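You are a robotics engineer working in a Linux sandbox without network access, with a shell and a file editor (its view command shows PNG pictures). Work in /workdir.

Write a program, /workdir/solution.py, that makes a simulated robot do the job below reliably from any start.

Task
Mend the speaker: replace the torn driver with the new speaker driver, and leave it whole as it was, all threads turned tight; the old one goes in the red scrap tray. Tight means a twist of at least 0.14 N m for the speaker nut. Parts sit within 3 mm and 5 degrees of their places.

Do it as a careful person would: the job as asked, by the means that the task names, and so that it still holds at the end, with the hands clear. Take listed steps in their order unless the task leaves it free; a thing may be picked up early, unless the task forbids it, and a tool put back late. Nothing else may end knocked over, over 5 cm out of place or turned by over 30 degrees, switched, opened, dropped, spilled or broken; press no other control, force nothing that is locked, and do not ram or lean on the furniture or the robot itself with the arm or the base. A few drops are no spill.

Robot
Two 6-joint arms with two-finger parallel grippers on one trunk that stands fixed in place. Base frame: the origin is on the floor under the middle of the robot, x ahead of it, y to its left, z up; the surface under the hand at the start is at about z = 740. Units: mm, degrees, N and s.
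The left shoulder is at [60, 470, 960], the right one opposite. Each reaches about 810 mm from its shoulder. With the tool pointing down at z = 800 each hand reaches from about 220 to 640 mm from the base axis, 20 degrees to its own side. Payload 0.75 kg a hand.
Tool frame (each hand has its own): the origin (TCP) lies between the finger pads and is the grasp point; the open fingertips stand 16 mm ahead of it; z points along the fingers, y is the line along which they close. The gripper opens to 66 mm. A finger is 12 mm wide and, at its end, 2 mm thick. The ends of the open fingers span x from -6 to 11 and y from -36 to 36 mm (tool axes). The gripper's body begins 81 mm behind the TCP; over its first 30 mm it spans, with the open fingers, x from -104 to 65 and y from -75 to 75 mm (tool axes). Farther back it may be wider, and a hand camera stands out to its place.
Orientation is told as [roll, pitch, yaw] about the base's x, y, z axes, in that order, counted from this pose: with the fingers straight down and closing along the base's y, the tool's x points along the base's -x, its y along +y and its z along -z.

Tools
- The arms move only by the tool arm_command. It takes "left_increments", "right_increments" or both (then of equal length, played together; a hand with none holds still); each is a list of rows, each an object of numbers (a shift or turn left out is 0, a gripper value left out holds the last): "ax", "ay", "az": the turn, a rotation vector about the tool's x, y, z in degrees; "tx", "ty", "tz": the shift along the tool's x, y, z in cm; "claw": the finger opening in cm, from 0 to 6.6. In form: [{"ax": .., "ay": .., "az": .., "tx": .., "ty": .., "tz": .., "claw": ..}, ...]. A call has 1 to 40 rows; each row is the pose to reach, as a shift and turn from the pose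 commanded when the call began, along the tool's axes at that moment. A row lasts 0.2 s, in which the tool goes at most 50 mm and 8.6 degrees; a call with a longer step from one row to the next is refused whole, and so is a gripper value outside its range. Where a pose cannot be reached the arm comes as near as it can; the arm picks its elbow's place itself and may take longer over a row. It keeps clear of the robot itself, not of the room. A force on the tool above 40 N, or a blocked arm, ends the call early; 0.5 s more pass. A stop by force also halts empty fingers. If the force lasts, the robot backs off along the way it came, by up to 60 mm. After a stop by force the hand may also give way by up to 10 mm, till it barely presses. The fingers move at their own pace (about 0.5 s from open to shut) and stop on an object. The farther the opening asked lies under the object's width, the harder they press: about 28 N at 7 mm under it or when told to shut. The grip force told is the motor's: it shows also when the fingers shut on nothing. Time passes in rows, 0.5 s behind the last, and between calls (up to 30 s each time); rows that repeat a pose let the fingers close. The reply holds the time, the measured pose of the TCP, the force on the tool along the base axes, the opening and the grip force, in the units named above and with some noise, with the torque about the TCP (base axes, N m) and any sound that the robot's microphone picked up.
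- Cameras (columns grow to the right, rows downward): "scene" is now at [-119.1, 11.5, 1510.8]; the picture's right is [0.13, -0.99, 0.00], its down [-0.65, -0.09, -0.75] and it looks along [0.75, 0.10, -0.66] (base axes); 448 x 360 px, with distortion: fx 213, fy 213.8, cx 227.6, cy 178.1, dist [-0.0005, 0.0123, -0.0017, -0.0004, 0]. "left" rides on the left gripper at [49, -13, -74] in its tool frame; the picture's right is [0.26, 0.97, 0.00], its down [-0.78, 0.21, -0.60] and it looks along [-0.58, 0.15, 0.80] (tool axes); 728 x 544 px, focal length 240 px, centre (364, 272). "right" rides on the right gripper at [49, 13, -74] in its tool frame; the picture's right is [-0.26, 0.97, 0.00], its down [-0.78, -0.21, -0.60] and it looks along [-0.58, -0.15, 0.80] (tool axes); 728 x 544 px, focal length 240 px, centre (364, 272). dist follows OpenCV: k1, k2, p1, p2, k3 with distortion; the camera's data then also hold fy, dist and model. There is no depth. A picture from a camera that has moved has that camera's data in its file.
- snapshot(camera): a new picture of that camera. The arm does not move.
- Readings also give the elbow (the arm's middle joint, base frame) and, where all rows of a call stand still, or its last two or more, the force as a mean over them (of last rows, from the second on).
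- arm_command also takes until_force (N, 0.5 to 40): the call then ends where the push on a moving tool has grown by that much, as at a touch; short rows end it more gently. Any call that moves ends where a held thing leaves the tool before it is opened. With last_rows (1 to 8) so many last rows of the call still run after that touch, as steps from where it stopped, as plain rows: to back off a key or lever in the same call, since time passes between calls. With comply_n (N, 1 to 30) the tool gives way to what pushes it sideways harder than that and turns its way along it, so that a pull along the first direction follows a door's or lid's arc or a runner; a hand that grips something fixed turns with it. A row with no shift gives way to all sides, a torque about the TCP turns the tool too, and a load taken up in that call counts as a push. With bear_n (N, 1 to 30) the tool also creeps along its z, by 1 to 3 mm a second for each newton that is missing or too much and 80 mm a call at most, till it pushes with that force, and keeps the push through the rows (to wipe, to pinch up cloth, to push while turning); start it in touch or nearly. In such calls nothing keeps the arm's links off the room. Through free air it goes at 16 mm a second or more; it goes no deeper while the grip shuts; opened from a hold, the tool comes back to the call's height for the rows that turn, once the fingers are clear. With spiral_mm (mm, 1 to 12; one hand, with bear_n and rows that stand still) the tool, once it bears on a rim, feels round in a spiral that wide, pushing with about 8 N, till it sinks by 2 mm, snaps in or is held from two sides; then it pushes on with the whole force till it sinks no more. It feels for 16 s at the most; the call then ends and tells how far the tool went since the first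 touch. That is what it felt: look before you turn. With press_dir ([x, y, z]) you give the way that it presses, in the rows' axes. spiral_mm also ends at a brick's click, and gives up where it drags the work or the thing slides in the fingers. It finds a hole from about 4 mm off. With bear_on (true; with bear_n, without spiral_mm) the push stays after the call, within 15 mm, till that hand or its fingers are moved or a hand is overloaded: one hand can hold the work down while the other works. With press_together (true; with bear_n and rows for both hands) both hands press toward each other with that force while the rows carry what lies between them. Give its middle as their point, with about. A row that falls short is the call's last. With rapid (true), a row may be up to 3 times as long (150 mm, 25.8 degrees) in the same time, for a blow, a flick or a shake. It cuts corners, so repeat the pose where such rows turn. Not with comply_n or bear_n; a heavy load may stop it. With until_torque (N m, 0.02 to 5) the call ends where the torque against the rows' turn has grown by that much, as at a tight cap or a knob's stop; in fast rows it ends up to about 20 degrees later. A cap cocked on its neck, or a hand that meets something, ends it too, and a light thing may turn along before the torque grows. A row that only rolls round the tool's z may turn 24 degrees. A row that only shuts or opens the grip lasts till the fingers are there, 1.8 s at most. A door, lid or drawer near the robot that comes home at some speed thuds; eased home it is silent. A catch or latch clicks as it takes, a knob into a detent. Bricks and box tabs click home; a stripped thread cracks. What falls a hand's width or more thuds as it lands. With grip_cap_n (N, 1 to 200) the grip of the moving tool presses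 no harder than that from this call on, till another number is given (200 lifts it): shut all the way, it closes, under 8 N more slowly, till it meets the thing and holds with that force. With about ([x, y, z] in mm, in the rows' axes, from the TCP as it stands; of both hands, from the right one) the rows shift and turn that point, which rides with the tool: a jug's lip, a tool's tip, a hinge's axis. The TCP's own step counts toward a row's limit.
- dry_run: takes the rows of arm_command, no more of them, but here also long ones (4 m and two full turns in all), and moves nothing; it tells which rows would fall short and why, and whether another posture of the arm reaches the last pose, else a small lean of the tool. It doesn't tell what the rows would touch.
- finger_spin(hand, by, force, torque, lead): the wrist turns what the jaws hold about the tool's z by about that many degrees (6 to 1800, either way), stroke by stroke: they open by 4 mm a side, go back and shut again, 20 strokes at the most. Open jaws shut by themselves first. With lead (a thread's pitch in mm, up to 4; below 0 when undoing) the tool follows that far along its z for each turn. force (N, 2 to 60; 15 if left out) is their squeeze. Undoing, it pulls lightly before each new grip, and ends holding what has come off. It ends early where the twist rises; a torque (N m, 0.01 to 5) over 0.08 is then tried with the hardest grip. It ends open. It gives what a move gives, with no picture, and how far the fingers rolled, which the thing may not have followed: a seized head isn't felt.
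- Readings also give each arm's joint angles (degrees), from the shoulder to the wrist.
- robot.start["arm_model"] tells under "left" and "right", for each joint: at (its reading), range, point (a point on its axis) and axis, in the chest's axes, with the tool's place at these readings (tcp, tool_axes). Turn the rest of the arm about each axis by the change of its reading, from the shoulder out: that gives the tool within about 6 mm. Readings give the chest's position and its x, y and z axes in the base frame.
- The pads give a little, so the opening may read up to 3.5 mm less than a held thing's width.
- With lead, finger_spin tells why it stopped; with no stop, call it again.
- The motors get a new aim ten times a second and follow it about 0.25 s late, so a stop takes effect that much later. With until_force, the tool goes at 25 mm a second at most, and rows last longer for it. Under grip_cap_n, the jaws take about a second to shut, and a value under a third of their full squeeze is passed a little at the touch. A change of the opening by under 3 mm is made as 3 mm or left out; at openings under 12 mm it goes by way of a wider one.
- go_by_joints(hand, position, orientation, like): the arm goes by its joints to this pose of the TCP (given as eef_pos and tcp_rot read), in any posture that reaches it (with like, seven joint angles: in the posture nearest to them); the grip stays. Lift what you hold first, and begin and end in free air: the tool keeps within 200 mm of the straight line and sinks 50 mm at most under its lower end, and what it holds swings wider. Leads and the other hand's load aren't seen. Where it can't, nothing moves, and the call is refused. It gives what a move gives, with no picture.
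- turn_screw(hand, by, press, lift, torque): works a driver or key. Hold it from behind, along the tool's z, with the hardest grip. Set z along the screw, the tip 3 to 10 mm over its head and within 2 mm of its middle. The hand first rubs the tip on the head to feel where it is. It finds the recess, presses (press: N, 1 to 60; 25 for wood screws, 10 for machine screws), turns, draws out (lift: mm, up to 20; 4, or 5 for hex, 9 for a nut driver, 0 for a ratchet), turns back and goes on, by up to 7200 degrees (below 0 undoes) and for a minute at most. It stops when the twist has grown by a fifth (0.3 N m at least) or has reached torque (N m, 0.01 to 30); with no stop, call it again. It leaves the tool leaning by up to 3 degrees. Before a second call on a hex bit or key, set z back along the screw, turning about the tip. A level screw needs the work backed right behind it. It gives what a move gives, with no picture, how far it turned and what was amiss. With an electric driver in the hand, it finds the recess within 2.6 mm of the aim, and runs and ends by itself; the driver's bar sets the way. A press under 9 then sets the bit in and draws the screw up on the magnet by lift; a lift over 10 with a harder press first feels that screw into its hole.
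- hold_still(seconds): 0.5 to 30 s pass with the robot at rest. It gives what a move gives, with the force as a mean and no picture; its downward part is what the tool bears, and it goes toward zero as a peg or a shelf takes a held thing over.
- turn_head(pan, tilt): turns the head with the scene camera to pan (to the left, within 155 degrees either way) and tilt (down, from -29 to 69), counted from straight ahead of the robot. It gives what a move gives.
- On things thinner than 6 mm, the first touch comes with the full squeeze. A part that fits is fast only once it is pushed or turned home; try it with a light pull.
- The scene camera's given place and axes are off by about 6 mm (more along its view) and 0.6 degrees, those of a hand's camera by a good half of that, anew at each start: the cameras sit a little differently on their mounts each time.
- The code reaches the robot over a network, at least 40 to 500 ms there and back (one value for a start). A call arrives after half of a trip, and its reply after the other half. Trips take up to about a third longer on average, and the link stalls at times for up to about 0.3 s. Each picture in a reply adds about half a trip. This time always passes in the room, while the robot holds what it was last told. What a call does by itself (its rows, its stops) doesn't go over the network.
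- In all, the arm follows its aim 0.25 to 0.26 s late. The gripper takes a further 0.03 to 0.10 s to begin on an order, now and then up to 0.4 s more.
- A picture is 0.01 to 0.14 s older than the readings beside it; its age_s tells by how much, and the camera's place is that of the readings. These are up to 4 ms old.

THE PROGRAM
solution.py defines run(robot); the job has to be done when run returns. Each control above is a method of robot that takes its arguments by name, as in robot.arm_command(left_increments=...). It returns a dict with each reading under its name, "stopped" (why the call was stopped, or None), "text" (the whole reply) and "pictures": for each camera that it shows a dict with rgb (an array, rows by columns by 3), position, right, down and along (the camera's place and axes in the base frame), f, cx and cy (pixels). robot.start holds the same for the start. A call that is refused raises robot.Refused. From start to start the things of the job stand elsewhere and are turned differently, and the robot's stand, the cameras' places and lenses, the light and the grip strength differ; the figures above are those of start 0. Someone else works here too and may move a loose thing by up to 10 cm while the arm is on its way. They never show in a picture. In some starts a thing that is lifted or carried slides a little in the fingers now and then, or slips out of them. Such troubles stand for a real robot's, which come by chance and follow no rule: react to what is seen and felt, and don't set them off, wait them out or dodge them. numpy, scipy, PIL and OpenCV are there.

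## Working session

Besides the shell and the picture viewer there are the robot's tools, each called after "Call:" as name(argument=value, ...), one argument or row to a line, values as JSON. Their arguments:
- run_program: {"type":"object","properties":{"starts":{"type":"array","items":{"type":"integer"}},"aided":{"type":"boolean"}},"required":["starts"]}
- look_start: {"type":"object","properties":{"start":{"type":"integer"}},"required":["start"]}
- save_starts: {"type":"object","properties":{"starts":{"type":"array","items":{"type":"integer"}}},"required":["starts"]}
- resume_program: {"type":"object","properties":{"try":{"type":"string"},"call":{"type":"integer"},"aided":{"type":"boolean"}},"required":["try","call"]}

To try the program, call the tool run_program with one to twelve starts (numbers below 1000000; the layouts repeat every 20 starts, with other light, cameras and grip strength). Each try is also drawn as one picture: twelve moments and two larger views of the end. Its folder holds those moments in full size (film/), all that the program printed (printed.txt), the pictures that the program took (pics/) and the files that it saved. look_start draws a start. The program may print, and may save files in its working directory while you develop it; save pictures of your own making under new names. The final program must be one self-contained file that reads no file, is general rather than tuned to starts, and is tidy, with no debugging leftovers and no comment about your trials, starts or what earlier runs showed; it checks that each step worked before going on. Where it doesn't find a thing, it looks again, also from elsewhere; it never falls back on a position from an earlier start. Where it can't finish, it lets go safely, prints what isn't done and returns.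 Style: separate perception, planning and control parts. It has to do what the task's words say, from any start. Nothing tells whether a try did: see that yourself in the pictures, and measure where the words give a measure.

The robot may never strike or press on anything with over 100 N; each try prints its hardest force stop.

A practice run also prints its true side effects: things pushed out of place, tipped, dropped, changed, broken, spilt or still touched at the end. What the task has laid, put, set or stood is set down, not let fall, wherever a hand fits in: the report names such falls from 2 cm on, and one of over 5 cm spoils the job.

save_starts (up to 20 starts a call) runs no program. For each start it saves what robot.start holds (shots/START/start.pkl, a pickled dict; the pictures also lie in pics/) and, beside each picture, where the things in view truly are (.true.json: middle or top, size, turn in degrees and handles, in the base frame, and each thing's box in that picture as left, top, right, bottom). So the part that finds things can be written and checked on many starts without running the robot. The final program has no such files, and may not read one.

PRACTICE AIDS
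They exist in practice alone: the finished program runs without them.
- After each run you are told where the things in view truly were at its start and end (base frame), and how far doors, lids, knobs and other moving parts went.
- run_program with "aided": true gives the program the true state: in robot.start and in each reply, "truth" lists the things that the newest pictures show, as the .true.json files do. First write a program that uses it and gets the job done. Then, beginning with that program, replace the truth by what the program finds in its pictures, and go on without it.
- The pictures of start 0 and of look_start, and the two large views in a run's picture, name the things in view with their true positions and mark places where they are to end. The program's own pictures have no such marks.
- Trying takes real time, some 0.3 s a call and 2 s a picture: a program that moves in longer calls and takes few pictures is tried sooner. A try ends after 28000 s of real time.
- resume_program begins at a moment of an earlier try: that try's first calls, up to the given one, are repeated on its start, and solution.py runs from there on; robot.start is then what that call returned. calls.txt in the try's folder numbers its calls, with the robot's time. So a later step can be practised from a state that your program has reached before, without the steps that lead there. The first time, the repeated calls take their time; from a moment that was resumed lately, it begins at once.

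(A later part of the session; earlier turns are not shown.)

```bash
cd /workdir; sed -n 1,300p src/48_repair.py
```

```text
# =============================================================================
# Control: the steps of the repair
# =============================================================================

STROKE = (-135.0, 135.0)        # the last joint's angles between which a nut is turned; rising undoes it
SNUG, TIGHT = 0.09, 0.18        # twists, in N m, at which a nut has met the plate and is safely tight
SHORT = 0.5                     # how far over the plate brisk turning ends
FEELING = 5.0                   # the push with which a part feels for its seat
STRAY = [40, 55, 9, 9, 9, 18]   # how far the speaker may shift and turn from the work place
NUDGES = [(0, 0), (2, 0), (-2, 0), (0, 2), (0, -2)]


class Repair(Mechanic):
    """Each step brings the speaker one stage on, checks that, and may be called again after a trouble."""

    def __init__(self, robot):
        super().__init__(robot)
        self.home = self.work = None
        self.on_bench = False       # is the speaker to stay at the work place?
        self.leads = {}             # how far each kind of spin has to aim off
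        self.drags = []             # the twists read while the nuts turned freely
        self.fast = False           # has the grille snapped in again?

    def take_stock(self):
        kit = self.kit
        wanted = ((kit.speaker, BOARD), (kit.spare, BOARD), (kit.tray, TABLE))
        for hand in self.hands:
            self.park(hand)
        view = self.sight.overview()
        for thing, level in wanted:
            self.sight.spot(view, thing, level)
        for thing, level in wanted[:2]:
            self.locate(thing, level)
        self.bench = Bench(view, kit)
        self.work = self.bench.work_place()

    def make_room(self):
        """Moves the new driver if it lies where the speaker is to be opened, or too far from there."""
        spare, blocked = self.kit.spare, work_footprints(self.kit, self.work)
        if spare.pose is None or touches(spare, blocked) or not can_take(self.kit, self.left, spare, spare.pose):
            plan = plan_handing(self.bench, self.hands, spare, self.left, (spare.pose or self.work).p[:2], blocked)
            if plan:
                self.shift(plan[0], spare, plan[1])
        if spare.pose is None or touches(spare, blocked):
            raise Trouble("the new driver is in the way")

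    def carry_speaker(self, target):
        speaker = self.kit.speaker
        hand = next((hand for hand in self.hands if can_put(self.kit, hand, speaker, target)), None)
        if hand is None:
            raise Trouble("the speaker is out of reach")
        self.shift(hand, speaker, target)
        hand.move(hand.pose.raised(50))
        self.check(hand, speaker)

    def bring_speaker(self):
        speaker = self.kit.speaker
        if speaker.pose:
            self.survey.face(speaker, self.work.yaw)
            self.home = self.home or speaker.pose
            self.make_room()
        self.carry_speaker(self.work)
        self.on_bench = True

    def keep_speaker(self):
        """Brings the speaker back to the work place if it has strayed from there."""
        speaker = self.kit.speaker
        if self.work and speaker.pose is None and not any(hand.held is speaker for hand in self.hands):
            self.locate(speaker)
        if self.on_bench and (speaker.pose is None or (np.abs(self.work.step_to(speaker.pose)) > STRAY).any()):
            if speaker.pose:
                self.lay_down(work_footprints(self.kit, self.work))
            self.work = self.bench.work_place(self.kit.standing(speaker))
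            self.carry_speaker(self.work)

    def return_speaker(self):
        self.on_bench = False
        self.carry_speaker(self.home)

    def set_aside(self, part, offset):
        """Puts a part that has come off on a free place, near one given in the speaker's frame."""
        if part.perch or any(hand.held is part for hand in self.hands):
            self.hand_on(part, self.left, self.kit.speaker.pose.apply([*offset, 0])[:2])

    def remove_grille(self):
        if self.kit.grille.seated:
            self.pull_grille()
        self.set_aside(self.kit.grille, (0, -110))

    def pull_grille(self):
        """The right hand holds the speaker down by its end, while the left pulls harder and harder."""
        kit, left, right = self.kit, self.left, self.right
        holding, pulling = tool_pose((-48, 0, 29), 0, 55), grip_pose(kit.grille, 0, -22)
        before = holding @ Pose((0, 0, -80))
        self.hover(left, kit.grille, pulling)
        self.cross(right, kit.speaker.pose @ tool_pose((-165, 0, 135), 0, 45), OPEN)
        self.check(right, kit.speaker)
        right.move(kit.speaker.pose @ before)
        self.sight.look(right, kit.speaker, 0)
        right.settle(kit.speaker.pose @ before)
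        try:
            right.reach(kit.speaker.pose @ holding, pace=10.0)
            right.grip(0)
            right.bear(-8.0)
            if abs(right.opening - kit.speaker.width) > 4:
                raise Trouble("the fingers did not get the speaker")
            self.close_on(left, kit.grille, pulling)
            start = left.pose
            for pull in np.arange(5.0, 34.0, 2.0):
                if -right.lift < min(pull + 2, 24) and right.force[2] < 28:
                    right.bear(max(right.lift - 6, -25))
                left.bear(pull, 2)
                if "pop" in left.text or left.pose.p[2] > start.p[2] + 9:
                    break
            else:
                self.let_go(left, kit.grille)
                raise Trouble("the grille did not come off")
            kit.set_seated(kit.grille, False)
            left.lift = kit.grille.weight
            left.glide(start.raised(52), 8.0)
        finally:
            right.bear(0.0)
            right.grip(OPEN)
            right.reach(kit.speaker.pose @ before, kit.speaker.pose @ before.shifted((-40, 0, 40)), pace=15.0)
            self.survey.loosen(kit.speaker, 3.0)
        self.park(right)

    def nut_centre(self, nut):
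        """Where the pads belong on the nut that is between them."""
        return np.r_[self.left.pads[:2], (self.kit.where(nut) @ grip_pose(nut)).p[2]]

    def check_pinch(self, nut):
        hand = self.left
        if not -3 < hand.opening - nut.width < 3 or abs(hand.pads[2] - self.nut_centre(nut)[2]) > 5:
            self.leave_nut(nut)
            raise Trouble("the fingers did not hold the nut")

    def whirl(self, kind, centre, angle, rows=0, **options):
        """Spins the tool round a point, aiming off by what spins of this kind have missed it by."""
        hand, lead = self.left, self.leads.get(kind, np.zeros(3))
        free = hand.spin(centre + lead, angle, rows, **options)
        if free:
            self.leads[kind] = np.clip(lead + 0.6 * (centre - hand.pads) * [1, 1, hand.opening > 30], -7, 7)
        return free

    def regrip(self, nut, angle):
        """Takes a new grip on a nut, with the last joint at this angle.

        A grip across the last one brings the nut to the middle of the pads.
        """
        hand, centre = self.left, self.nut_centre(nut)
        hand.lift = 0.0
        hand.send([hand.over(centre, hand.q[5])] * 2, nut.width + 24)
        for _ in range(3):
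            self.whirl((nut, "open", round((angle - hand.q[5]) / 200)), centre, angle, 17)
            note("   XERR", (hand.pose.local(centre) - [PAD, 0, 0]).round(1))  # DBG
            if (np.abs(hand.pose.local(centre) - [PAD, 0, 0]) < [1.8, 4.0, 2.5]).all():
                break
        hand.grip(0)
        self.check_pinch(nut)

    def screw(self, nut, by, pace=None, rest=0, **options):
        """Turns the gripped nut out (or in) by this many degrees, briskly or at a pace; False if it grew stiff."""
        hand, start, centre = self.left, self.left.q[5], self.nut_centre(nut)
        hand.lift = -3.0 if pace else -2.0 * (by < 0)
        free = (hand.roll(centre, start + by, pace, rest, **options) if pace else
                self.whirl((nut, "shut", round(by / 200)), centre, start + by, **options))
        nut.proud = float(np.clip(nut.proud + PITCH * (hand.q[5] - start) / 360, -0.5, THREAD))
        note("   proud", round(nut.proud, 2), "twist", round(hand.twist, 2))  # DBG
        self.check_pinch(nut)
        return free

    def pinch_nut(self, nut):
        """Lowers the fingers round a nut on its stud and grips it twice, crosswise."""
        hand = self.left
        self.hover(hand, nut, grip_pose(nut))
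        hand.glide(self.kit.where(nut) @ grip_pose(nut), 4.0, 8)
        hand.grip(0)
        self.check_pinch(nut)
        self.regrip(nut, hand.q[5] - np.copysign(90, hand.q[5]))

    def follow_nut(self, nut):
        """The speaker has gone along with the gripped nut, and may have turned round it."""
        speaker, centre = self.kit.speaker, self.nut_centre(nut)
        speaker.pose = speaker.pose.shifted((centre - self.kit.where(nut).p) * [1, 1, 0])
        self.survey.swing(speaker, centre, 8.0)
        self.survey.loosen(speaker, 2.0)

    def leave_nut(self, nut):
        self.follow_nut(nut)
        self.let_go(self.left, nut)

    def comes_up(self):
        """Tries with a light pull whether the gripped nut is free; if not, the hand eases off again."""
        hand, start = self.left, self.left.pose
        for lift in (4.0, 6.5):
            hand.glide(start, lift=lift)
            rise, pull = hand.pose.p[2] - start.p[2], -hand.force[2]
            note("PULL", round(rise, 1), hand.force)  # DBG
            if rise > max(2.2, 1.7 * pull - 1.2):
                return True
            if pull > 2.6:
                break
        hand.glide(start, calming=6, lift=0.0)
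        return False

    def take_nut(self, nut):
        self.follow_nut(nut)
        self.left.held, self.left.hold = nut, grip_pose(nut).inverse()
        self.take_up(self.left, 22.0)

    def undo_nut(self, nut):
        """A nut that has left its thread may bind on the stud, so the turning ends soon after that."""
        stroke = STROKE[1] - STROKE[0]
        self.pinch_nut(nut)
        self.screw(nut, np.clip(STROKE[1] - self.left.q[5], 30, 90), 6.0)
        for _ in range(16):
            remaining = (THREAD + 0.25 - nut.proud) * 360 / PITCH
            self.regrip(nut, STROKE[0])
            if remaining > stroke:
                self.screw(nut, stroke)
                continue
            for by in (remaining, stroke - remaining):
                self.screw(nut, by, until_torque=SNUG + 0.03)
                if self.comes_up():
                    return self.take_nut(nut)
        self.leave_nut(nut)
        raise Trouble("a nut did not come free")

    def remove_nut(self, nut):
        if nut.seated:
            self.undo_nut(nut)
            self.check(self.left, self.kit.speaker)
        self.set_aside(nut, (nut.seat.p[0], 88))

    def remove_plate(self):
        plate = self.kit.plate
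        if plate.seated:
            self.pick(Carry(self.left, plate, grip_pose(plate), None))
        self.set_aside(plate, (200, -60))

    def find_torn(self):
        kit, hand = self.kit, self.left
        for x, rise in ((-20, 130), (0, 110), (-40, 150), (20, 120)):
            self.travel(hand, kit.speaker.pose @ tool_pose((x, 0, rise)), OPEN)
            view = self.sight.view(hand)
            well = self.sight.observe(hand, view, kit.speaker) and self.sight.torn_well(hand, view)
            if well:
                return kit.set_well(well)
        raise Trouble("the torn driver was not found")

    def scrap_torn(self):
        kit, hand = self.kit, self.right
        if not hand.held:
            self.locate(kit.tray, TABLE)
        self.fetch(hand, kit.torn, kit.tray.pose.raised(TRAY_FLOOR))
        self.survey.loosen(kit.tray, 2.0)
        self.travel(hand, kit.tray.pose.raised(TRAY_FLOOR + 90) @ hand.hold.inverse())
        self.check(hand, kit.tray)
        self.put(hand, kit.tray.pose.raised(TRAY_FLOOR))
        hand.move(hand.within_reach(hand.pose.raised(45)), opening=OPEN)
        self.check(hand, kit.torn)
        if np.linalg.norm((kit.torn.pose.p - kit.tray.pose.p)[:2]) > 25:
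            raise Trouble("the torn driver does not lie in the tray")

    def align(self, part, rise):
        """Looks at the speaker and the held part together; returns the tool's pose with the part seated."""
        kit, hand = self.kit, self.left

        def goal():
            return kit.speaker.pose @ part.seat.raised(part.proud) @ hand.hold.inverse()

        self.survey.loosen(kit.speaker, 1.0)
        side = np.copysign(1, kit.speaker.pose.local(hand.pose.p)[1])
        for aside, last in ((0, True), (0, True)) if part.round else ((85 * side - 13, False), (55 * side - 8, True)):
            spot = goal().raised(rise).shifted(kit.speaker.pose.R[:, 1] * aside)
            if np.linalg.norm(spot.p - hand.pose.p) < 45 and hand.pose.p[2] > spot.p[2] - 6:
                hand.move(spot)
            else:
                self.travel(hand, spot)
            if last:
                hand.glide(spot, 8.0)
            view = self.sight.view(hand)
            self.sight.inspect(hand, view)
            if not self.sight.observe(hand, view, kit.speaker):
                self.locate(kit.speaker)
                raise Trouble("the speaker was not where it had been")
        return goal()

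    def feel_in(self, part, goal, ledge):
        """Presses the held part on a ledge over its seat, here and round about, till it sinks past it."""
        hand = self.left
        for nudge in NUDGES:
            hand.lift = part.weight
            hand.glide(goal.shifted(self.kit.speaker.pose.R @ [*nudge, ledge + 1]), 2.5, 6, part.weight - FEELING)
            note("STAGE", ledge, nudge, goal.step_to(hand.pose).round(1), hand.force, truth_now(self, part))  # DBG
            if hand.pose.p[2] < goal.p[2] + ledge - min(3.0, 0.55 * ledge):
                return True
```

```bash
cd /workdir; sed -n 301,520p src/48_repair.py
```

```text
        return False

    def insert(self, part, ledges):
        """Lowers the held part onto its seat; ledges are the heights over it at which it may catch."""
        hand = self.left
        clear = max(ledges[0], STUD_TOP - part.seat.p[2] - part.proud) + 8
        for _ in range(3):
            goal = self.align(part, clear)
            if not part.round:
                hand.move(hand.pose.raised(12), goal.raised(clear + 12), goal.raised(clear), pace=20.0)
            hand.settle(goal.raised(ledges[0] + 6))
            if all(self.feel_in(part, goal, ledge) for ledge in ledges):
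                return hand.glide(goal, 2.5, 6)
            hand.lift = part.weight
            hand.glide(goal.raised(clear), 4.0, 8)
        raise Trouble(f"the {part.name} did not go onto its seat")

    def fit(self, part, ledges):
        """Takes a part from the board and lowers it into its place in the speaker."""
        self.fetch(self.left, part, self.kit.speaker.pose @ part.seat.raised(part.proud), True)
        self.insert(part, ledges)

    def leave(self, part):
        self.kit.set_seated(part, True)
        self.survey.loosen(self.kit.speaker, 1.5)
        self.let_go(self.left, part)

    def confirm(self, part):
        """Looks whether a part sits in its place in the speaker."""
        kit, hand, seat = self.kit, self.left, self.kit.where(part)
        for rise, back in ((30, 0), (55, -25)):
            self.travel(hand, seat @ grip_pose(part).shifted((back, 0, rise)), OPEN)
            view = self.sight.view(hand)
            pose = self.sight.observe(hand, view, kit.speaker) and self.sight.lodged(hand, view, part)
            if pose:
                kit.lodge(part, pose)
                break
        else:
            self.search(part, seat)
        if not part.seated:
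            raise Trouble(f"the {part.name} does not sit in its place")

    def fit_spare(self):
        spare = self.kit.spare
        if not spare.seated:
            self.fit(spare, (DECK - DRIVER_SEAT, 6))
            self.leave(spare)
        self.confirm(spare)

    def fit_plate(self):
        plate = self.kit.plate
        if not plate.seated:
            self.fit(plate, (STUD_TOP - PLATE_SEAT, 6))
            self.leave(plate)
        self.confirm(plate)

    def start_nut(self, nut):
        """Sets a nut on its stud and turns it in till it holds."""
        hand = self.left
        nut.proud = THREAD
        self.fit(nut, (STUD_TOP - NUT_SEAT - THREAD,))
        start = hand.q[5]
        hand.lift = -2.0
        hand.spin(hand.pads, STROKE[0])
        if self.comes_up():
            raise Trouble("a nut did not catch its thread")
        self.kit.set_seated(nut, True)
        nut.proud -= PITCH * (start - STROKE[0]) / 360
        hand.held = None

    def run_down(self, nut):
        """Turns a nut in briskly, till it stands just short of the plate."""
        self.pinch_nut(nut) if nut.seated else self.start_nut(nut)
        for _ in range(14):
            if nut.proud < SHORT + 0.05:
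                break
            self.regrip(nut, STROKE[1])
            if self.screw(nut, max(STROKE[0] - STROKE[1], (SHORT - nut.proud) * 360 / PITCH), until_torque=SNUG + 0.03):
                self.drags.append(self.left.twist)
            elif nut.proud < SHORT + 1:
                break

    def place_nut(self, nut):
        """The plate would tip under one nut alone, so the first one is left just short of it."""
        self.run_down(nut)
        self.leave_nut(nut)

    def wring(self, nut):
        """Turns the gripped nut on in small steps, reading the twist after each; returns the greatest."""
        drag, twists, peak, stiff = np.clip(np.median(self.drags or [0.08]), 0.04, 0.14), [], 0.0, 0
        while peak < TIGHT and stiff < 11 and self.left.q[5] > STROKE[0] - 20:
            self.screw(nut, -5.0, 3.0, 4)
            twists.append(self.left.twist - drag)
            peak = max(peak, sum(twists[-3:]) / 3)
            stiff += peak > SNUG
            if len(twists) > 7 and peak < SNUG / 2:
                break
        note("WRING", round(drag, 3), np.round(twists, 2), round(peak, 3))  # DBG
        return peak

    def tighten_nut(self, nut):
        self.run_down(nut)
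        wanted = TIGHT
        for _ in range(9):
            self.regrip(nut, STROKE[1])
            if not self.screw(nut, -190, 6.0, until_torque=SNUG):
                peak = self.wring(nut)
                if peak >= wanted:
                    print(f"A nut is turned tight with {peak:.2f} N m.")
                    return self.leave_nut(nut)
                wanted = max(wanted - 0.015 * (peak > SNUG), 0.15)
        if self.comes_up():
            self.take_nut(nut)
        else:
            self.leave_nut(nut)
        raise Trouble("a nut did not grow tight")

    def press_home(self):
        """Pushes harder and harder, till the grille snaps in; tells whether it did."""
        hand, start = self.left, self.left.pose
        for push in np.arange(6.0, 36.0, 2.0):
            hand.bear(-push, 2)
            snapped = "snap" in hand.text
            if snapped or hand.force[2] > 34.5 or hand.pose.p[2] < start.p[2] - 9:
                break
        hand.bear(0.0)
        return snapped

    def fit_grille(self):
        grille, hand = self.kit.grille, self.left
        if not grille.seated:
            self.fit(grille, (STUD_TOP - SEAM, NUT_SEAT - SEAM, PLATE_SEAT - SEAM))
            self.fast = "snap" in hand.text or self.press_home()
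            self.leave(grille)
        self.confirm(grille)
        if not self.fast:
            top = self.kit.where(grille) @ tool_pose(UP * (GRILLE_HEIGHT + FINGERTIP))
            hand.move(top.raised(12), opening=20.0)
            hand.glide(top, 2.5, 6, -FEELING)
            self.fast = "snap" in hand.text or self.press_home()
            hand.reach(top.raised(25))
        if not self.fast:
            raise Trouble("the grille did not snap in")

    def stand_back(self):
        for hand in self.hands:
            self.park(hand)

    def recover(self, trouble):
        """Makes the hands and the notes on the things fit for another go at a step."""
        self.free_hands()
        if isinstance(trouble, Slipped):
            self.search(trouble.thing, trouble.place)

    def give_up(self):
        """Sets down what the hands hold and draws them back, as far as that can be done."""
        for action in (self.free_hands, self.lay_down, self.stand_back):
            try:
                action()
            except Exception as trouble:
                print(f"While letting go, {trouble}.")


def steps(repair):
    first, second = repair.kit.nuts
    return [("finding the speaker and the new driver", repair.take_stock),
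            ("bringing the speaker within reach of both hands", repair.bring_speaker),
            ("taking the grille off", repair.remove_grille),
            ("taking the first nut off", lambda: repair.remove_nut(first)),
            ("taking the second nut off", lambda: repair.remove_nut(second)),
            ("taking the clamp plate off", repair.remove_plate),
            ("finding the torn driver", repair.find_torn),
            ("putting the torn driver in the scrap tray", repair.scrap_torn),
            ("fitting the new driver", repair.fit_spare),
            ("fitting the clamp plate", repair.fit_plate),
            ("screwing the first nut on", lambda: repair.place_nut(first)),
            ("screwing the second nut on and tight", lambda: repair.tighten_nut(second)),
            ("screwing the first nut tight", lambda: repair.tighten_nut(first)),
            ("pressing the grille on", repair.fit_grille),
            ("putting the speaker back", repair.return_speaker),
            ("drawing the hands back", repair.stand_back)]


def attempt(repair, step, tries=6):
    """Does a step, again after each trouble; returns the last trouble if it never worked."""
    trouble = None
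    for _ in range(tries):
        try:
            if trouble:
                repair.recover(trouble)
            repair.keep_speaker()
            step()
            return None
        except Exception as caught:     # whatever went wrong, the hands must still let go safely
            trouble = caught
            note("TROUBLE", caught, "" if isinstance(caught, Trouble) else traceback.format_exc())  # DBG
    return trouble


def run(robot):
    robot = Counted(robot)  # DBG
    repair = Repair(robot)
    first, repair = restore(robot, repair)  # DBG
    todo = steps(repair)
    for index, (name, step) in enumerate(todo):
        if not checkpoint(index, first, name, repair):  # DBG
            continue  # DBG
        trouble = attempt(repair, step)
        if trouble:
            repair.give_up()
            print(f"Stopped, as {trouble}. Not done: " + "; ".join(name for name, _ in todo[index:]) + ".")
            return
    print("The speaker is mended and the torn driver lies in the scrap tray.")
```

```bash
cd /workdir; cat src/30_plan.py src/23_kit.py
```

```text
# =============================================================================
# Planning: where things go
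# =============================================================================

WORK_PLACE = (355.0, 95.0)      # both hands reach the speaker here
RELAY_PLACE = (330.0, 20.0)     # and small parts about here
CELL = 5.0


class Bench:
    """Where there is room on the board, from a view of the scene camera."""

    def __init__(self, view, kit):
        self.kit = kit
        x, y = np.meshgrid(np.arange(200, 680, CELL), np.arange(-330, 600, CELL), indexing="ij")
        self.cells = np.dstack([x, y, np.full(x.shape, BOARD)])
        green = cv2.medianBlur(np.uint8(view.layer_at(self.cells, SOLID) < 0.5), 5)
        _, labels, stats, _ = cv2.connectedComponentsWithStats(green)
        if len(stats) < 2:
            raise Trouble("the work board was not found")
        green = labels == 1 + stats[1:, cv2.CC_STAT_AREA].argmax()
        board = cv2.fillConvexPoly(np.zeros(x.shape, np.uint8), cv2.convexHull(np.argwhere(green)[:, ::-1].astype(np.int32)), 1)
        self.board = board
        hidden = ~view.shows(self.cells.reshape(-1, 3), kit.screens(kit.tray)).reshape(x.shape)
        free = cv2.morphologyEx(np.uint8(green | hidden), cv2.MORPH_CLOSE, np.ones((15, 15), np.uint8)) & board
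        self.free = free & np.roll(free, -6, axis=0)    # keeps off what stands at the back

    def level(self, point):
        """The height at which a thing lies that has come down at this point."""
        distances = np.linalg.norm(self.cells[..., :2] - point[:2], axis=2)
        return BOARD if self.board.flat[distances.argmin()] else TABLE + TRAY_FLOOR / 2

    def covered(self, footprints):
        """The cells under any of these things at these poses."""
        cover = np.zeros(self.free.shape, bool)
        for thing, pose in footprints:
            cover |= (np.abs(pose.local(self.cells)[..., :2]) <= thing.half + CELL / 2).all(axis=2)
        return np.uint8(cover)

    def place(self, thing, near, usable, footprints=(), yaws=(90.0, 0.0), margin=22.0):
        """The free place for a thing that is nearest to a point and passes a test, or None."""
        cover = self.covered([(other, other.pose) for other in self.kit.standing(thing)] + list(footprints))
        places = []
        for rank, yaw in enumerate(yaws):
            half = thing.half[::-1] if yaw else thing.half
            on_board, in_the_way = (np.ones(2 * np.ceil((half + extra) / CELL).astype(int) + 1, np.uint8) for extra in (3, margin))
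            fits = cv2.erode(self.free, on_board, borderValue=0) > cv2.dilate(cover, in_the_way)
            places += [(np.linalg.norm(point[:2] - near) + 40 * rank, yaw, *point) for point in self.cells[::2, ::2][fits[::2, ::2]]]
        poses = (Pose.level(point, yaw) for _, yaw, *point in sorted(places))
        return next((pose for pose in poses if usable(pose)), None)

    def work_place(self, others=()):
        """Where the speaker is opened: on the board and clear of other things, near the place that both hands reach."""
        cover = cv2.dilate(self.covered([(other, other.pose) for other in others]), np.ones((17, 41), np.uint8))
        fits = cv2.erode(self.free, np.ones((15, 39), np.uint8), borderValue=0) > cover
        if not fits.any():
            raise Trouble("there is no room on the work board")
        return Pose.level(min(self.cells[fits], key=lambda point: np.linalg.norm(point[:2] - WORK_PLACE)), 90.0)


def touches(thing, footprints, margin=10.0):
    """Does a round thing stand within margin of any of these things at these poses?"""
    return any(other.solid.gaps(pose, thing.pose.p + UP) < thing.half[0] + margin for other, pose in footprints)


def work_footprints(kit, work):
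    """What has to be clear for opening the speaker: its place and the lane of the hand that holds it down."""
    return [(kit.speaker, work @ Pose((x, y, 0))) for x, y in ((5, -17), (5, 17), (-85, -17), (-85, 17))]


def gateway(kit, hand, start, goal, height):
    """The poses by which a carried part leaves or nears the speaker's flank, so that it is over the speaker only briefly."""
    speaker = kit.speaker
    if hand.held is None or speaker.pose is None:
        return []
    inner, outer = sorted((start, goal), key=lambda pose: np.abs(speaker.pose.local(pose.p)[:2] / speaker.half).max())
    inside, outside = speaker.pose.local([inner.p, outer.p])
    if (np.abs(inside[:2]) > speaker.half).any() or abs(outside[0] - inside[0]) < 25:
        return []
    flank = speaker.half[1] + hand.held.half[1] + 8
    gates = [Pose(speaker.pose.apply([inside[0], y, height - speaker.pose.p[2]]), inner.R) for y in (flank, -flank)]
    return [min(gates, key=lambda gate: np.linalg.norm(gate.p - outer.p) + 5 * np.linalg.norm(hand.within_reach(gate).p - gate.p))]


def skyline(kit, start, end):
    """The height of what stands near the way between two points."""
    way = np.linspace(start, end, 20)
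    tops = [thing.pose.p[2] + thing.height for thing in kit.standing()
            if thing.solid.gaps(thing.pose, way * [1, 1, 0] + UP * (thing.pose.p[2] + 1)).min() < 130]
    return max(tops + [BOARD])


# =============================================================================
# Planning: how things are gripped
# =============================================================================

OPEN = 66.0
STRETCH = 596.0     # the longest safe way from shoulder to wrist
TRUNK = 160.0       # the hands keep ahead of this x
FINGERTIP = 16.0    # how far ahead of the TCP the fingers end
PAD = 3.0           # the middle of the pads, along the tool's x
BODY_POINTS = np.array([(x, y, -81) for x in np.linspace(-104, 65, 8) for y in np.linspace(-75, 75, 7)]
                       + [(x, y, -68) for x in (35, 62) for y in (-25, 0, 25)])


def grip_pose(thing, spin=0.0, lean=0.0):
    """The tool's pose in the frame of a thing that it grips."""
    aside = PAD * np.cos(np.radians(lean)) + 10 * np.sin(np.radians(lean))
    return tool_pose(UP * thing.tip_z, spin, lean) @ Pose((-aside, 0, -FINGERTIP))


def opening_for(thing):
    return min(OPEN, thing.width + 16.0)


def finger_points(opening):
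    corners = np.minimum(np.vstack(FINGER_PARTS), 42) + [0, opening / 2, 0]
    points = ((corners[:, None] + corners[None]) / 2).reshape(-1, 3)
    return np.vstack([points, points * MIRROR])


def grip_effort(kit, hand, thing, place, grip):
    """How far the wrist has to roll for a grip on a thing at a place; infinite if it cannot be done."""
    tool = place @ grip
    if max(np.linalg.norm(hand.chain.wrist(tool.raised(rise))) for rise in (0, 70)) > STRETCH - 6:
        return np.inf
    points = tool.apply(np.vstack([BODY_POINTS, finger_points(opening_for(thing))]))
    if points[:, 0].min() < TRUNK:
        return np.inf
    obstacles = [other for other in kit.standing(thing, kit.tray) if other.solid.gaps(other.pose, place.p + UP) > 0]
    if (thing.solid.gaps(place, tool.apply(BODY_POINTS)).min() < 3
            or any(other.solid.gaps(other.pose, points).min() < 6 for other in obstacles)):
        return np.inf
    q = hand.chain.posture(tool)
    return abs(q[5]) if hand.chain.slack(q) > 5 and q[4] > 15 else np.inf


class Carry:
    """A plan to take a thing somewhere: the hand, its grip in the thing's frame, the place
    to go to, and by how much more a round thing is turned on the way."""

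    def __init__(self, hand, thing, grip, target, spin=0.0):
        self.hand, self.thing, self.grip, self.target, self.spin = hand, thing, grip, target, spin


def plan_carry(kit, hand, thing, target, into_speaker=False):
    """A carry of a thing by this hand to a target, or None.

    On the speaker the hand stands upright, with its camera looking along it.
    """
    source = kit.where(thing)
    spins = range(0, 360, 30) if thing.round else (0, 180)
    leans = (0,) if into_speaker else (0, 15, 25, 33, 42, 50) if thing.round else (0, 10, -10, 20, -20)
    for lean in leans:
        take, give = ({spin: grip_effort(kit, hand, thing, place, grip_pose(thing, spin, lean))
                       for spin in ((0,) if fixed else spins)}
                      for place, fixed in ((source, thing.seated), (target, into_speaker)))
        effort, first, last = min(((take[a] + give[b], a, b) for a in take for b in give if thing.round or a == b))
        if np.isfinite(effort):
            return Carry(hand, thing, grip_pose(thing, first, lean), target, last - first)
    return None


def can_take(kit, hand, thing, place):
    """Could this hand, standing upright, pick the thing up from that place?"""
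    spins = range(0, 360, 45) if thing.round else (0,)
    return any(np.isfinite(grip_effort(kit, hand, thing, place, grip_pose(thing, spin))) for spin in spins)


def can_put(kit, hand, thing, place):
    """Could this hand bring the thing to that place?"""
    if hand.held is thing:
        return np.isfinite(grip_effort(kit, hand, thing, place, hand.hold.inverse()))
    if hand.held or kit.where(thing) is None or np.linalg.norm(place.p - hand.chain.shoulder) > 730:
        return False
    return plan_carry(kit, hand, thing, place) is not None


def plan_handing(bench, hands, thing, taker, near, footprints=()):
    """A hand and a free place for it to put a thing, from where the taker can pick it up; or None."""
    kit = bench.kit
    for giver in sorted(hands, key=lambda hand: np.linalg.norm(hand.chain.shoulder[:2] - near)):
        if giver.held is thing or kit.where(thing) and can_put(kit, giver, thing, kit.where(thing)):
            place = bench.place(thing, near, lambda pose: can_take(kit, taker, thing, pose)
                                and can_put(kit, giver, thing, pose), footprints)
            if place:
                return giver, place
    return None


def viewpoint(hand, point, rise, spin=0.0):
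    """A pose from which a hand's camera has a point in sight, about rise mm under the fingers."""
    way = (point - hand.chain.shoulder) * [1, 1, 0]
    distance = np.linalg.norm(way)
    back = distance - np.clip(distance, 240.0, 500.0)
    heading = np.degrees(np.arctan2(way[1], way[0]))
    return tool_pose(point - back * unit(way) + UP * rise, heading + spin * (back == 0),
                     np.degrees(np.arctan2(back, rise + 75.0)))


def gripped_pose(thing, seen):
    """A thing's pose in the tool's frame once the fingers have centred and squared it."""
    up = unit(seen.R[:, 2] * [1, 0, 1])
    side = unit(np.cross(up, seen.R[:, 0]) if thing.round else seen.R[:, 1] * [0, 1, 0])
    return Pose(seen.p * [1, 0, 1], np.c_[np.cross(side, up), side, up])


class Thing:
    """A thing of the job: its looks, its size, how it is gripped and where it is."""

    def __init__(self, name, outline, size, tip_z=0.0, weight=0.0, seat=None):
        self.name, self.outline, self.weight = name, outline, weight
        self.tip_z = tip_z                          # how far over its foot the fingertips hold it
        self.half, self.height = np.array(size[:2]) / 2, size[2]
        self.width, self.round = size[1], size[0] == size[1]
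        self.solid = (Solid.drum(self.half[0], 0, self.height, 1.0) if self.round
                      else Solid.box(*self.half, 0, self.height, 1.0))
        self.pose = None                            # where it stands; None while it is unseen, held or seated
        self.seat = seat and Pose(seat)             # its place in the speaker's frame
        self.seated = seat is not None
        self.proud = 0.0                            # how far over that place it stands
        self.perch = None                           # its pose in the speaker's frame while it lies loose on it


class Kit:
    """The things of the job, and which of them sit in the speaker."""

    def __init__(self):
        self.speaker = Thing("speaker", CLOSED, (180, 56, SEAM + GRILLE_HEIGHT), 33.0, 7.5)
        self.grille = Thing("grille", GRILLE, (180, 56, GRILLE_HEIGHT), 10.0, 1.0, (0, 0, SEAM))
        self.plate = Thing("clamp plate", PLATE, (166, 46, PLATE_HEIGHT), 1.5, 0.5, (0, 0, PLATE_SEAT))
        self.nuts = [Thing("nut", NUT, (22, 22, NUT_HEIGHT), 2.0, 0.2, (x, 0, NUT_SEAT)) for x in (-STUD_X, STUD_X)]
        self.torn = Thing("torn driver", TORN, (40, 40, DRIVER_HEIGHT), 18.5, 0.5)
        self.spare = Thing("new driver", DRIVER, (40, 40, DRIVER_HEIGHT), 18.5, 0.5)
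        self.tray = Thing("scrap tray", TRAY, (90, 100, 20.0))
        self.things = [self.speaker, self.grille, self.plate, *self.nuts, self.torn, self.spare, self.tray]

    def where(self, thing):
        inside = thing.seat.raised(thing.proud) if thing.seated else thing.perch
        return self.speaker.pose @ inside if inside else thing.pose

    def standing(self, *but):
        return [thing for thing in self.things if thing.pose is not None and thing not in but]

    def screens(self, *but):
        """The solids that may hide something, with their poses."""
        return [(thing.solid, self.where(thing)) for thing in self.things
                if thing not in but and (thing.pose or thing.perch and self.speaker.pose)]

    def likes(self, part):
        """The solids, with their poses, of what sits in the speaker and could be taken for this part."""
        if part is self.spare and part.seat:
            return [(Solid.drum(24.0, 0, DRIVER_HEIGHT + 2), self.speaker.pose @ Pose(part.seat.p * [-1, 1, 1]))]
        return [(Solid.drum(15.0, 0, NUT_HEIGHT + 3), self.where(nut)) for nut in self.nuts if nut.seated and part in self.nuts]

    def twin_at(self, thing, point):
        """Does another thing of the same looks lie at about this point?"""
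        return any(other.outline is thing.outline and np.linalg.norm((other.pose.p - point)[:2]) < 25
                   for other in self.standing(thing))

    def landings(self, part):
        """The heights at which a part may come to lie on the speaker, each with its play."""
        if part in self.nuts:
            return [(NUT_SEAT, 0.5), (STUD_TOP, 0.5)]
        if part.round:
            return [(DECK, 0.5), (PLATE_SEAT, 0.5)]
        return [(level, 7.0) for level in np.arange(part.seat.p[2], STUD_TOP + 6, 14)]

    def set_well(self, x):
        """Notes which well holds the torn driver."""
        self.torn.seat = self.spare.seat = Pose((x, 0, DRIVER_SEAT))
        self.set_seated(self.torn, True)

    def set_seated(self, thing, seated):
        """Notes that a part has gone into the speaker or come out, which changes the speaker's looks."""
        thing.seated, thing.pose, thing.perch = seated, None, None
        self.speaker.outline = CLOSED if self.grille.seated else PLATED if self.plate.seated else BARE
        if self.speaker.outline is BARE and self.torn.seat:
            x = self.torn.seat.p[0]
            well = (TORN_TOP.at(x, DRIVER_SEAT) if self.torn.seated
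                    else CONE.at(x, DRIVER_SEAT) if self.spare.seated else WELL.at(x, 0))
            self.speaker.outline = BARE + CONE.at(-x, DRIVER_SEAT) + well

    def lodge(self, part, pose):
        """Notes where a part has come to lie, in the speaker's frame: in its seat, or loose."""
        error, nut = pose.p - part.seat.p, part in self.nuts
        self.set_seated(part, np.linalg.norm(error[:2]) < 3 and error[2] < 3 + nut * (THREAD - 1) and pose.tilt < 6.5)
        part.proud = float(np.clip(error[2], 0, nut * THREAD))
        part.perch = None if part.seated else pose
```

```bash
cd /workdir; cat src/28_sight.py src/22_parts.py src/05_debug.py
```

```text
# =============================================================================
# Perception: looking
# =============================================================================

FAIR, SURE = 0.5, 0.72      # merits of a match: enough where a thing is expected, and anywhere
REGION = Pose((450.0, 0.0, 0.0))


class Sight:
    """Takes pictures and keeps the survey up to date with them."""

    def __init__(self, robot, survey, kit):
        self.robot, self.survey, self.kit = robot, survey, kit
        self.mounts = {hand: fit_mount(hand.side, robot.start["pictures"][hand.side], hand.opening)
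                       for hand in survey.hands}
        self.boards = {}

    def picture(self, camera):
        reply = self.robot.snapshot(camera=camera)
        picture = reply["pictures"][camera]
        board = board_colour(picture["rgb"])
        if board is not None:
            self.boards[camera] = board
        return reply, picture, self.boards.get(camera, BOARD_COLOUR)

    def overview(self):
        """A view of the scene camera."""
        _, picture, board = self.picture("scene")
        return View(picture, told_pose(picture), board)

    def spot(self, view, thing, level):
        """Looks for a thing in a view of the scene camera, and enters its rough place."""
        screens = self.kit.screens(thing)
        matches = [find(view, thing.outline, pose, [7, 7, 1, 0.3, 0.3, 0 if thing.round else 6], screens)
                   for pose in sweep(view, thing, REGION.raised(level).spun(90), 520, screens)]
        best = max(matches, key=lambda match: match.merit, default=Match(None))
        note("SPOT", thing.name, [(m.pose.p[:2].round(), round(m.pose.yaw), m.count, round(m.share, 2)) for m in matches])  # DBG
        if best.merit >= FAIR:
            self.survey.place(thing, Pose.level([*best.pose.p[:2], level], best.pose.yaw), 20.0)
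        return best.merit >= FAIR

    def view(self, hand):
        """A view of a hand's camera."""
        reply, picture, board = self.picture(hand.side)
        hand.absorb_picture(picture)
        self.survey.follow(hand)
        if self.mounts[hand][1] < 0.7 and hand.held is None:
            self.mounts[hand] = max(self.mounts[hand], fit_mount(hand.side, picture, hand.opening), key=lambda fit: fit[1])
        mount = self.mounts[hand][0]
        view = View(picture, hand.pose @ mount, board, [(solid, mount.inverse()) for solid in finger_solids(hand.opening)])
        view.raw = (picture, hand.q.copy(), reply.get("truth"))  # DBG
        return view

    def in_sight(self, hand, view, thing):
        """Poses the view by what is known now; returns what may hide the thing in it."""
        view.camera = hand.pose @ self.mounts[hand][0]
        held = [(hand.held.solid, hand.pose @ hand.hold)] if hand.held else []
        return self.kit.screens(thing) + held

    def observe(self, hand, view, thing, radius=130.0):
        """Looks for a standing thing where it should be, then round about; tells whether it was found."""
        screens, spread = self.in_sight(hand, view, thing), self.survey.spread(hand, thing)
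        match = find(view, thing.outline, thing.pose, spread, screens)
        if match.merit < SURE and radius:
            wider = spread + np.diag(np.square([8, 8, 0, 0, 0, 0 if thing.round else 6]))
            others = [find(view, thing.outline, pose, wider, screens)
                      for pose in sweep(view, thing, thing.pose, radius, screens)]
            others = [other for other in others if other.merit > max(SURE, match.merit + 0.1)
                      and not self.kit.twin_at(thing, other.pose.p)]
            match = max([match] + others, key=lambda one: one.merit)
        step = thing.pose.step_to(match.pose)
        surprise = step @ np.linalg.solve(spread, step)
        show(view, hand, thing, thing.outline, match, screens, f"step {step.round(1)} surprise {surprise:.0f}")  # DBG
        if match.merit < (SURE if surprise > 30 else FAIR):
            return False
        if step[2:5] @ np.linalg.solve(spread[2:5, 2:5], step[2:5]) > 20:
            self.survey.distrust(hand)
        if surprise > 30:
            self.survey.place(thing, Pose.level([*match.pose.p[:2], thing.pose.p[2]], match.pose.yaw), 20.0, hand)
        self.survey.learn(hand, thing, match)
        verify(view, hand, thing)  # DBG
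        return True

    def look(self, hand, thing, radius=130.0):
        return self.observe(hand, self.view(hand), thing, radius)

    def inspect(self, hand, view, standing=False):
        """Finds how the held thing lies in the fingers; tells whether it was found.

        A picture tells little about distance. So a thing that still stands keeps its known
        height, and one that has been carried is taken to have slid along the fingers.
        """
        view.camera = self.mounts[hand][0]
        best = Match(hand.hold)
        spreads = (([2.5, 0.3, 0.2, 0.5, 0.5, 0.7], [8, 0.5, 0.5, 1.5, 1.5, 1.5]) if standing else
                   ([0.3, 0.2, 1.5, 0.4, 0.8, 0.5], [3, 0.5, 6, 1.5, 10, 1.5]))
        for spread in spreads:
            match = find(view, hand.held.outline, hand.hold, spread)
            best = match if match.merit > best.merit + 0.08 else best
            if best.merit > SURE:
                break
        show(view, hand, hand.held, hand.held.outline, best, (), f"held {hand.hold.step_to(best.pose).round(1)}")  # DBG
        if best.merit >= FAIR:
            hand.hold = best.pose
        return best.merit >= FAIR

    def lodged(self, hand, view, part, anywhere=False):
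        """A part's pose in the speaker's frame, near its seat or anywhere on top; None if it does not show there."""
        speaker, outline = self.kit.speaker, part.outline[part.outline.layer != SOLID]
        self.in_sight(hand, view, speaker)
        screens = self.kit.screens(speaker, part) + self.kit.likes(part)
        guesses = [(speaker.pose @ part.seat.raised(part.proud), [2.5, 2.5, 6, 3, 3, 2])]
        for level, play in self.kit.landings(part) if anywhere else ():
            guesses += [(pose, [4, 4, play, play + 1, play + 1, 6])
                        for pose in sweep(view, part, speaker.pose.raised(level), 95, screens, 2)]
        matches = [find(view, outline, pose, np.multiply(spread, [1] * 5 + [not part.round]), screens)
                   for pose, spread in guesses]
        match = max(matches, key=lambda one: one.merit)
        pose = speaker.pose.inverse() @ match.pose
        show(view, hand, part, outline, match, screens, f"part {part.seat.step_to(pose).round(1)}")  # DBG
        on_top = (np.abs(pose.p[:2]) < speaker.half + 5).all() and pose.p[2] > part.seat.p[2] - 6
        return pose if on_top and match.merit > FAIR + 0.05 else None

    def torn_well(self, hand, view):
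        """Along the open speaker, where the torn driver sits; None if neither well shows it."""
        self.in_sight(hand, view, self.kit.speaker)
        merits = {x: find(view, TORN_TOP.at(x, DRIVER_SEAT), self.kit.speaker.pose, [2, 2, 1, 0.5, 0.5, 1]).merit
                  for x in (-WELL_X, WELL_X)}
        note("WELLS", merits)  # DBG
        best = max(merits, key=merits.get)
        return best if merits[best] > max(FAIR, merits[-best] + 0.2) else None


# =============================================================================
# Perception: what the parts look like
# =============================================================================

TABLE, BOARD = 740.0, 750.0
TRAY_FLOOR = 4.0
SEAM = 46.0              # heights over the speaker's foot: where the grille meets the body,
DECK = 51.0              # the deck with the wells,
PLATE_SEAT = 61.0        # the underside of the clamp plate,
NUT_SEAT = 70.0          # its top,
STUD_TOP = 79.0          # and the tips of the studs
GRILLE_HEIGHT, PLATE_HEIGHT, DRIVER_HEIGHT, NUT_HEIGHT = 42.0, 9.0, 26.0, 12.0
DRIVER_SEAT = PLATE_SEAT - DRIVER_HEIGHT
WELL_X, STUD_X = 27.0, 70.0
THREAD, PITCH = 5.0, 0.8  # how far a nut rises till it is free, and with each turn

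SOLID, DARK, TEAL, BRIGHT, BRASS, BROWN, RED = range(7)


class Outline:
    """Points on a part's edges, in its own frame (origin under its middle, x along it).

    Each edge parts a high from a low region of one colour layer; high and low lead from the
    edge into them, at most by depth. An edge counts only where its wall faces the camera.
    """

    FIELDS = ("points", "tangents", "high", "low", "wall", "depth", "layer")

    def __init__(self, *fields):
        for name, values in zip(self.FIELDS, fields):
            setattr(self, name, values)

    def __add__(self, other):
        return Outline(*(np.concatenate([getattr(self, n), getattr(other, n)]) for n in self.FIELDS))

    def __getitem__(self, chosen):
        return Outline(*(getattr(self, n)[chosen] for n in self.FIELDS))

    def __len__(self):
        return len(self.points)

    def at(self, x, z):
        moved = self[:]
        moved.points = self.points + [x, 0, z]
        return moved

    def faces(self, eye):
        """Which edges show from these eye positions, given in the part's frame."""
        towards = unit(np.asarray(eye)[..., None, :] - self.points)
        from_above = (towards[..., 2] > 0.12) | (self.high[:, 2] != 0)
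        return from_above & (((towards * self.wall).sum(axis=-1) > 0.06) | ~self.wall.any(axis=1))


def edge(kind, layer, z, radius, half_x=None, half_y=None, depth=8.0):
    """A level edge round a circle or a rounded rectangle.

    Kinds: "face" bounds a top, "hole" an opening in it, "far" a top where it stands out against
    the background, "foot" and "brim" the lower and upper end of a wall's colour.
    """
    straight = np.array([(half_x or radius) - radius, (half_y or radius) - radius])
    per_corner = int(np.clip(radius / 1.3, 3, 9))
    points, normals = [], []
    for quarter, corner in enumerate(([1, 1], [-1, 1], [-1, -1], [1, -1])):
        for angle in np.radians(90 * (quarter + (np.arange(per_corner) + 0.5) / per_corner)):
            normals.append([np.cos(angle), np.sin(angle)])
            points.append(straight * corner + radius * np.array(normals[-1]))
    for axis, spacing in ((0, 3.0), (1, 7.0)):
        length = straight[1 - axis]
        for sign in (1, -1):
            for along in np.linspace(-length, length, int(2 * length / spacing)):
                normals.append(np.roll([sign, 0], axis))
                points.append(np.roll([sign * (straight[axis] + radius), along], axis))
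    count = len(points)
    out, up = np.c_[normals, np.zeros(count)], np.tile(UP, (count, 1))
    high, low, wall = {"face": (-out, out, 0 * out), "hole": (out, -out, 0 * out), "far": (-out, out, -out),
                       "foot": (up, out, out), "brim": (-up, up, out)}[kind]
    return Outline(np.c_[points, np.full(count, z)], np.cross(UP, out), high, low, wall,
                   np.full(count, depth), np.full(count, layer))


def ends(outline):
    return outline[np.abs(outline.tangents[:, 1]) > 0.5]


def sides(outline):
    return outline[np.abs(outline.tangents[:, 1]) <= 0.5]


CASE = (6.0, 90.0, 27.8)
GRILLE = edge("far", DARK, GRILLE_HEIGHT - 1, *CASE, depth=20) + edge("foot", DARK, 0, *CASE, depth=20)
PLATE_TOP = (sides(edge("face", BRIGHT, PLATE_HEIGHT, 5.8, 83.0, 23.0))
             + ends(edge("far", BRIGHT, PLATE_HEIGHT, 5.8, 83.0, 23.0))
             + edge("hole", BRIGHT, PLATE_HEIGHT, 15.8, depth=5).at(WELL_X, 0)
             + edge("hole", BRIGHT, PLATE_HEIGHT, 15.8, depth=5).at(-WELL_X, 0))
PLATE = PLATE_TOP + edge("far", SOLID, PLATE_HEIGHT, 5.8, 83.0, 23.0) + edge("foot", SOLID, 0, 5.8, 83.0, 23.0)
NUT = edge("far", BRASS, NUT_HEIGHT - 0.5, 11.0, depth=6) + edge("foot", BRASS, 0.8, 11.0, depth=6)
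CONE = edge("hole", BRIGHT, DRIVER_HEIGHT - 0.8, 16.2, depth=2) + edge("face", BRIGHT, DRIVER_HEIGHT - 1.9, 5.1, depth=4)
DRIVER = CONE + edge("far", SOLID, DRIVER_HEIGHT - 0.6, 20.0, depth=10)
TORN_TOP = edge("hole", BROWN, DRIVER_HEIGHT - 0.8, 16.2, depth=2) + edge("far", BROWN, DRIVER_HEIGHT - 0.4, 20.0, depth=2)
TORN = TORN_TOP + edge("foot", BROWN, 16.3, 20.0, depth=2)
TRAY = edge("far", RED, 20.0, 8.0, 45.0, 50.0, depth=20) + edge("foot", RED, 0, 8.0, 45.0, 50.0, depth=15)

FOOT = edge("foot", TEAL, 0, *CASE, depth=20)
CLOSED = FOOT + edge("brim", TEAL, SEAM, *CASE, depth=20) + edge("far", DARK, SEAM + GRILLE_HEIGHT - 1, *CASE, depth=20)
NEAR_END = ends(edge("brim", TEAL, SEAM, 4.0, 87.3, 25.0, depth=6))
PLATED = FOOT + NEAR_END + PLATE_TOP.at(0, PLATE_SEAT)
BARE = (FOOT + NEAR_END + sides(edge("far", DARK, SEAM, 6.0, 89.5, 27.3, depth=20))
        + ends(edge("far", DARK, DECK - 0.7, 4.0, 87.3, 25.0, depth=20)))
WELL = edge("face", TEAL, DECK - 0.5, 14.2, depth=6)
import pickle, time, os, traceback
_LOG = open('log.txt', 'w')
_T0 = time.time()
def note(*a):
    print(*a, file=_LOG); _LOG.flush()
def extra(rep):
    return ' | '.join(l.split('; the commanded')[0] for l in rep['text'].split('\n') if not l.startswith(('left_', 'right_', 'chest', 'head pan', 'time:', 'stops so far')) and 'joints allow' not in l)
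def things(rep):
    return [(t['name'].replace('speaker ',''), t['centre'], t['yaw'], t['tilt']) for t in rep.get('truth') or [] if 'centre' in t and not any(w in t['name'] for w in ('leaflet', 'board', 'tray'))]
np.set_printoptions(precision=2,suppress=True,linewidth=220)
_N=[0]
def show(view,hand,thing,outline,match,screens,text):
    _N[0]+=1;n=_N[0]
    note(f"SEE {n} {hand.side[0]} {thing.name} n={match.count} share={match.share:.2f} {text}")
    im=view.raw[0]['rgb'][:,:,::-1].copy()
    P,nn,s,f=edge_shifts(view,outline,match.pose,2.5,screens)
    if len(P):
        for q,a,b in zip(view.project(P),f,s): cv2.circle(im,(int(q[0]*8),int(q[1]*8)),9,(0,0,255) if not a else (0,255,0) if abs(b)<1 else (0,200,255),-1,cv2.LINE_AA,3)
    im=cv2.rotate(im,cv2.ROTATE_180);cv2.putText(im,f"{n} {thing.name} {match.share:.2f}",(5,22),0,0.7,(0,255,255),2)
    cv2.imwrite(f'see{n:03d}.jpg',im,[cv2.IMWRITE_JPEG_QUALITY,80])
def verify(view,hand,thing):
    name={'speaker':'speaker body','grille':'speaker grille','clamp plate':'driver clamp','nut':'speaker nut','new driver':'speaker driver'}.get(thing.name,thing.name)
    T=[t for t in view.raw[2] or [] if t['name']==name and 'centre' in t]
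    e=''
    if T:
        t=min(T,key=lambda t:np.linalg.norm(t['centre'][:2]-thing.pose.p[:2]));e=f"err {(thing.pose.p[:2]-t['centre'][:2]).round(1)} {0 if thing.round else wrap(thing.pose.yaw-t['yaw'],180):.1f}"
    note(f"    at {thing.pose.p.round(1)} {thing.pose.yaw:.1f} off {hand.offset.round(1)} {e}")
RESUME=None
STOP=99
_C=[0]
def calls(): return _C[0]
class Counted:
    def __init__(s,r):
        s.r=r;s.start=pickle.load(open(os.path.dirname(RESUME)+'/start.pkl','rb')) if RESUME else r.start;s.Refused=r.Refused
        pickle.dump(s.start,open('start.pkl','wb'))
    def __getattr__(s,k):
        f=getattr(s.r,k)
        def g(**a):
            rep=f(**a);_C[0]+=1;s.last=rep;return rep
        return g
class _P(pickle.Pickler):
    def persistent_id(s,o):
        if isinstance(o,Counted): return 'robot'
        if isinstance(o,type) and globals().get(o.__name__) is o and o.__module__==Pose.__module__: return o.__name__
        if isinstance(o,Outline):
            for k in ('CLOSED','PLATED','BARE','GRILLE','PLATE','NUT','DRIVER','TORN','TRAY'):
                if globals()[k] is o: return k
def restore(robot,repair):
    if not RESUME: return 0,repair
    class U(pickle.Unpickler):
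        def persistent_load(s,k): return robot if k=='robot' else globals()[k]
    i,c,n,r=U(open(RESUME,'rb')).load();_C[0]=c;_N[0]=n
    for k,v in vars(repair).items(): vars(r).setdefault(k,v)
    for a,b in zip(r.kit.things,repair.kit.things):
        for k,v in vars(b).items():
            if k in('tip_z','weight') or k not in vars(a): setattr(a,k,v)
    for a,b in zip(r.hands,repair.hands):
        for k,v in vars(b).items(): vars(a).setdefault(k,v)
    r.left.partner,r.right.partner=r.right,r.left
    for n in r.kit.nuts: n.outline=NUT
    return i,r
def checkpoint(i,first,name,repair):
    if i<first or i>STOP: return False
    WATCH[1:]={2:['speaker grille'],3:['speaker nut'],4:['speaker nut'],5:['driver clamp'],7:['torn driver'],8:['speaker driver'],9:['driver clamp'],10:['speaker nut','driver clamp'],11:['speaker nut','driver clamp'],12:['speaker nut','driver clamp'],13:['speaker grille']}.get(i,[])
    note(f"==== STEP {i} {name} call {calls()} real {time.time()-_T0:.0f} cpu {time.process_time():.0f}")
    with open(f'ck{i:02d}.pkl','wb') as f: _P(f).dump((i,calls(),_N[0],repair))
    return True
TNAME={'speaker':'speaker body','grille':'speaker grille','clamp plate':'driver clamp','nut':'speaker nut','new driver':'speaker driver'}
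def truth_now(rep,part):
    T=rep.robot.last.get('truth') or []
    B=[t for t in T if t['name']=='speaker body'];P=[t for t in T if t['name']==TNAME.get(part.name,part.name)]
    if not B or not P: return ''
    b=Pose.level([*B[0]['centre'][:2],BOARD],rep.kit.speaker.pose.yaw+wrap(B[0]['yaw']-rep.kit.speaker.pose.yaw,180))
    P=[(b.local(np.array(t['centre'])-UP*part.height/2)-part.seat.p,t) for t in P]
    d,t=min(P,key=lambda x:np.linalg.norm(x[0]))
    return f"true {d.round(1)} yaw {t['yaw']} tilt {t['tilt']} body {B[0]['centre']} {B[0]['yaw']} {B[0]['tilt']}"

WATCH=['speaker body']
def brief(rep):
    return ' '.join(f"<{t['name'].split()[-1]} {' '.join(str(round(v,1)) for v in t['centre'])} y{t['yaw']} t{t['tilt']}>" for t in rep.get('truth') or [] if t['name'] in WATCH and 'centre' in t)
```

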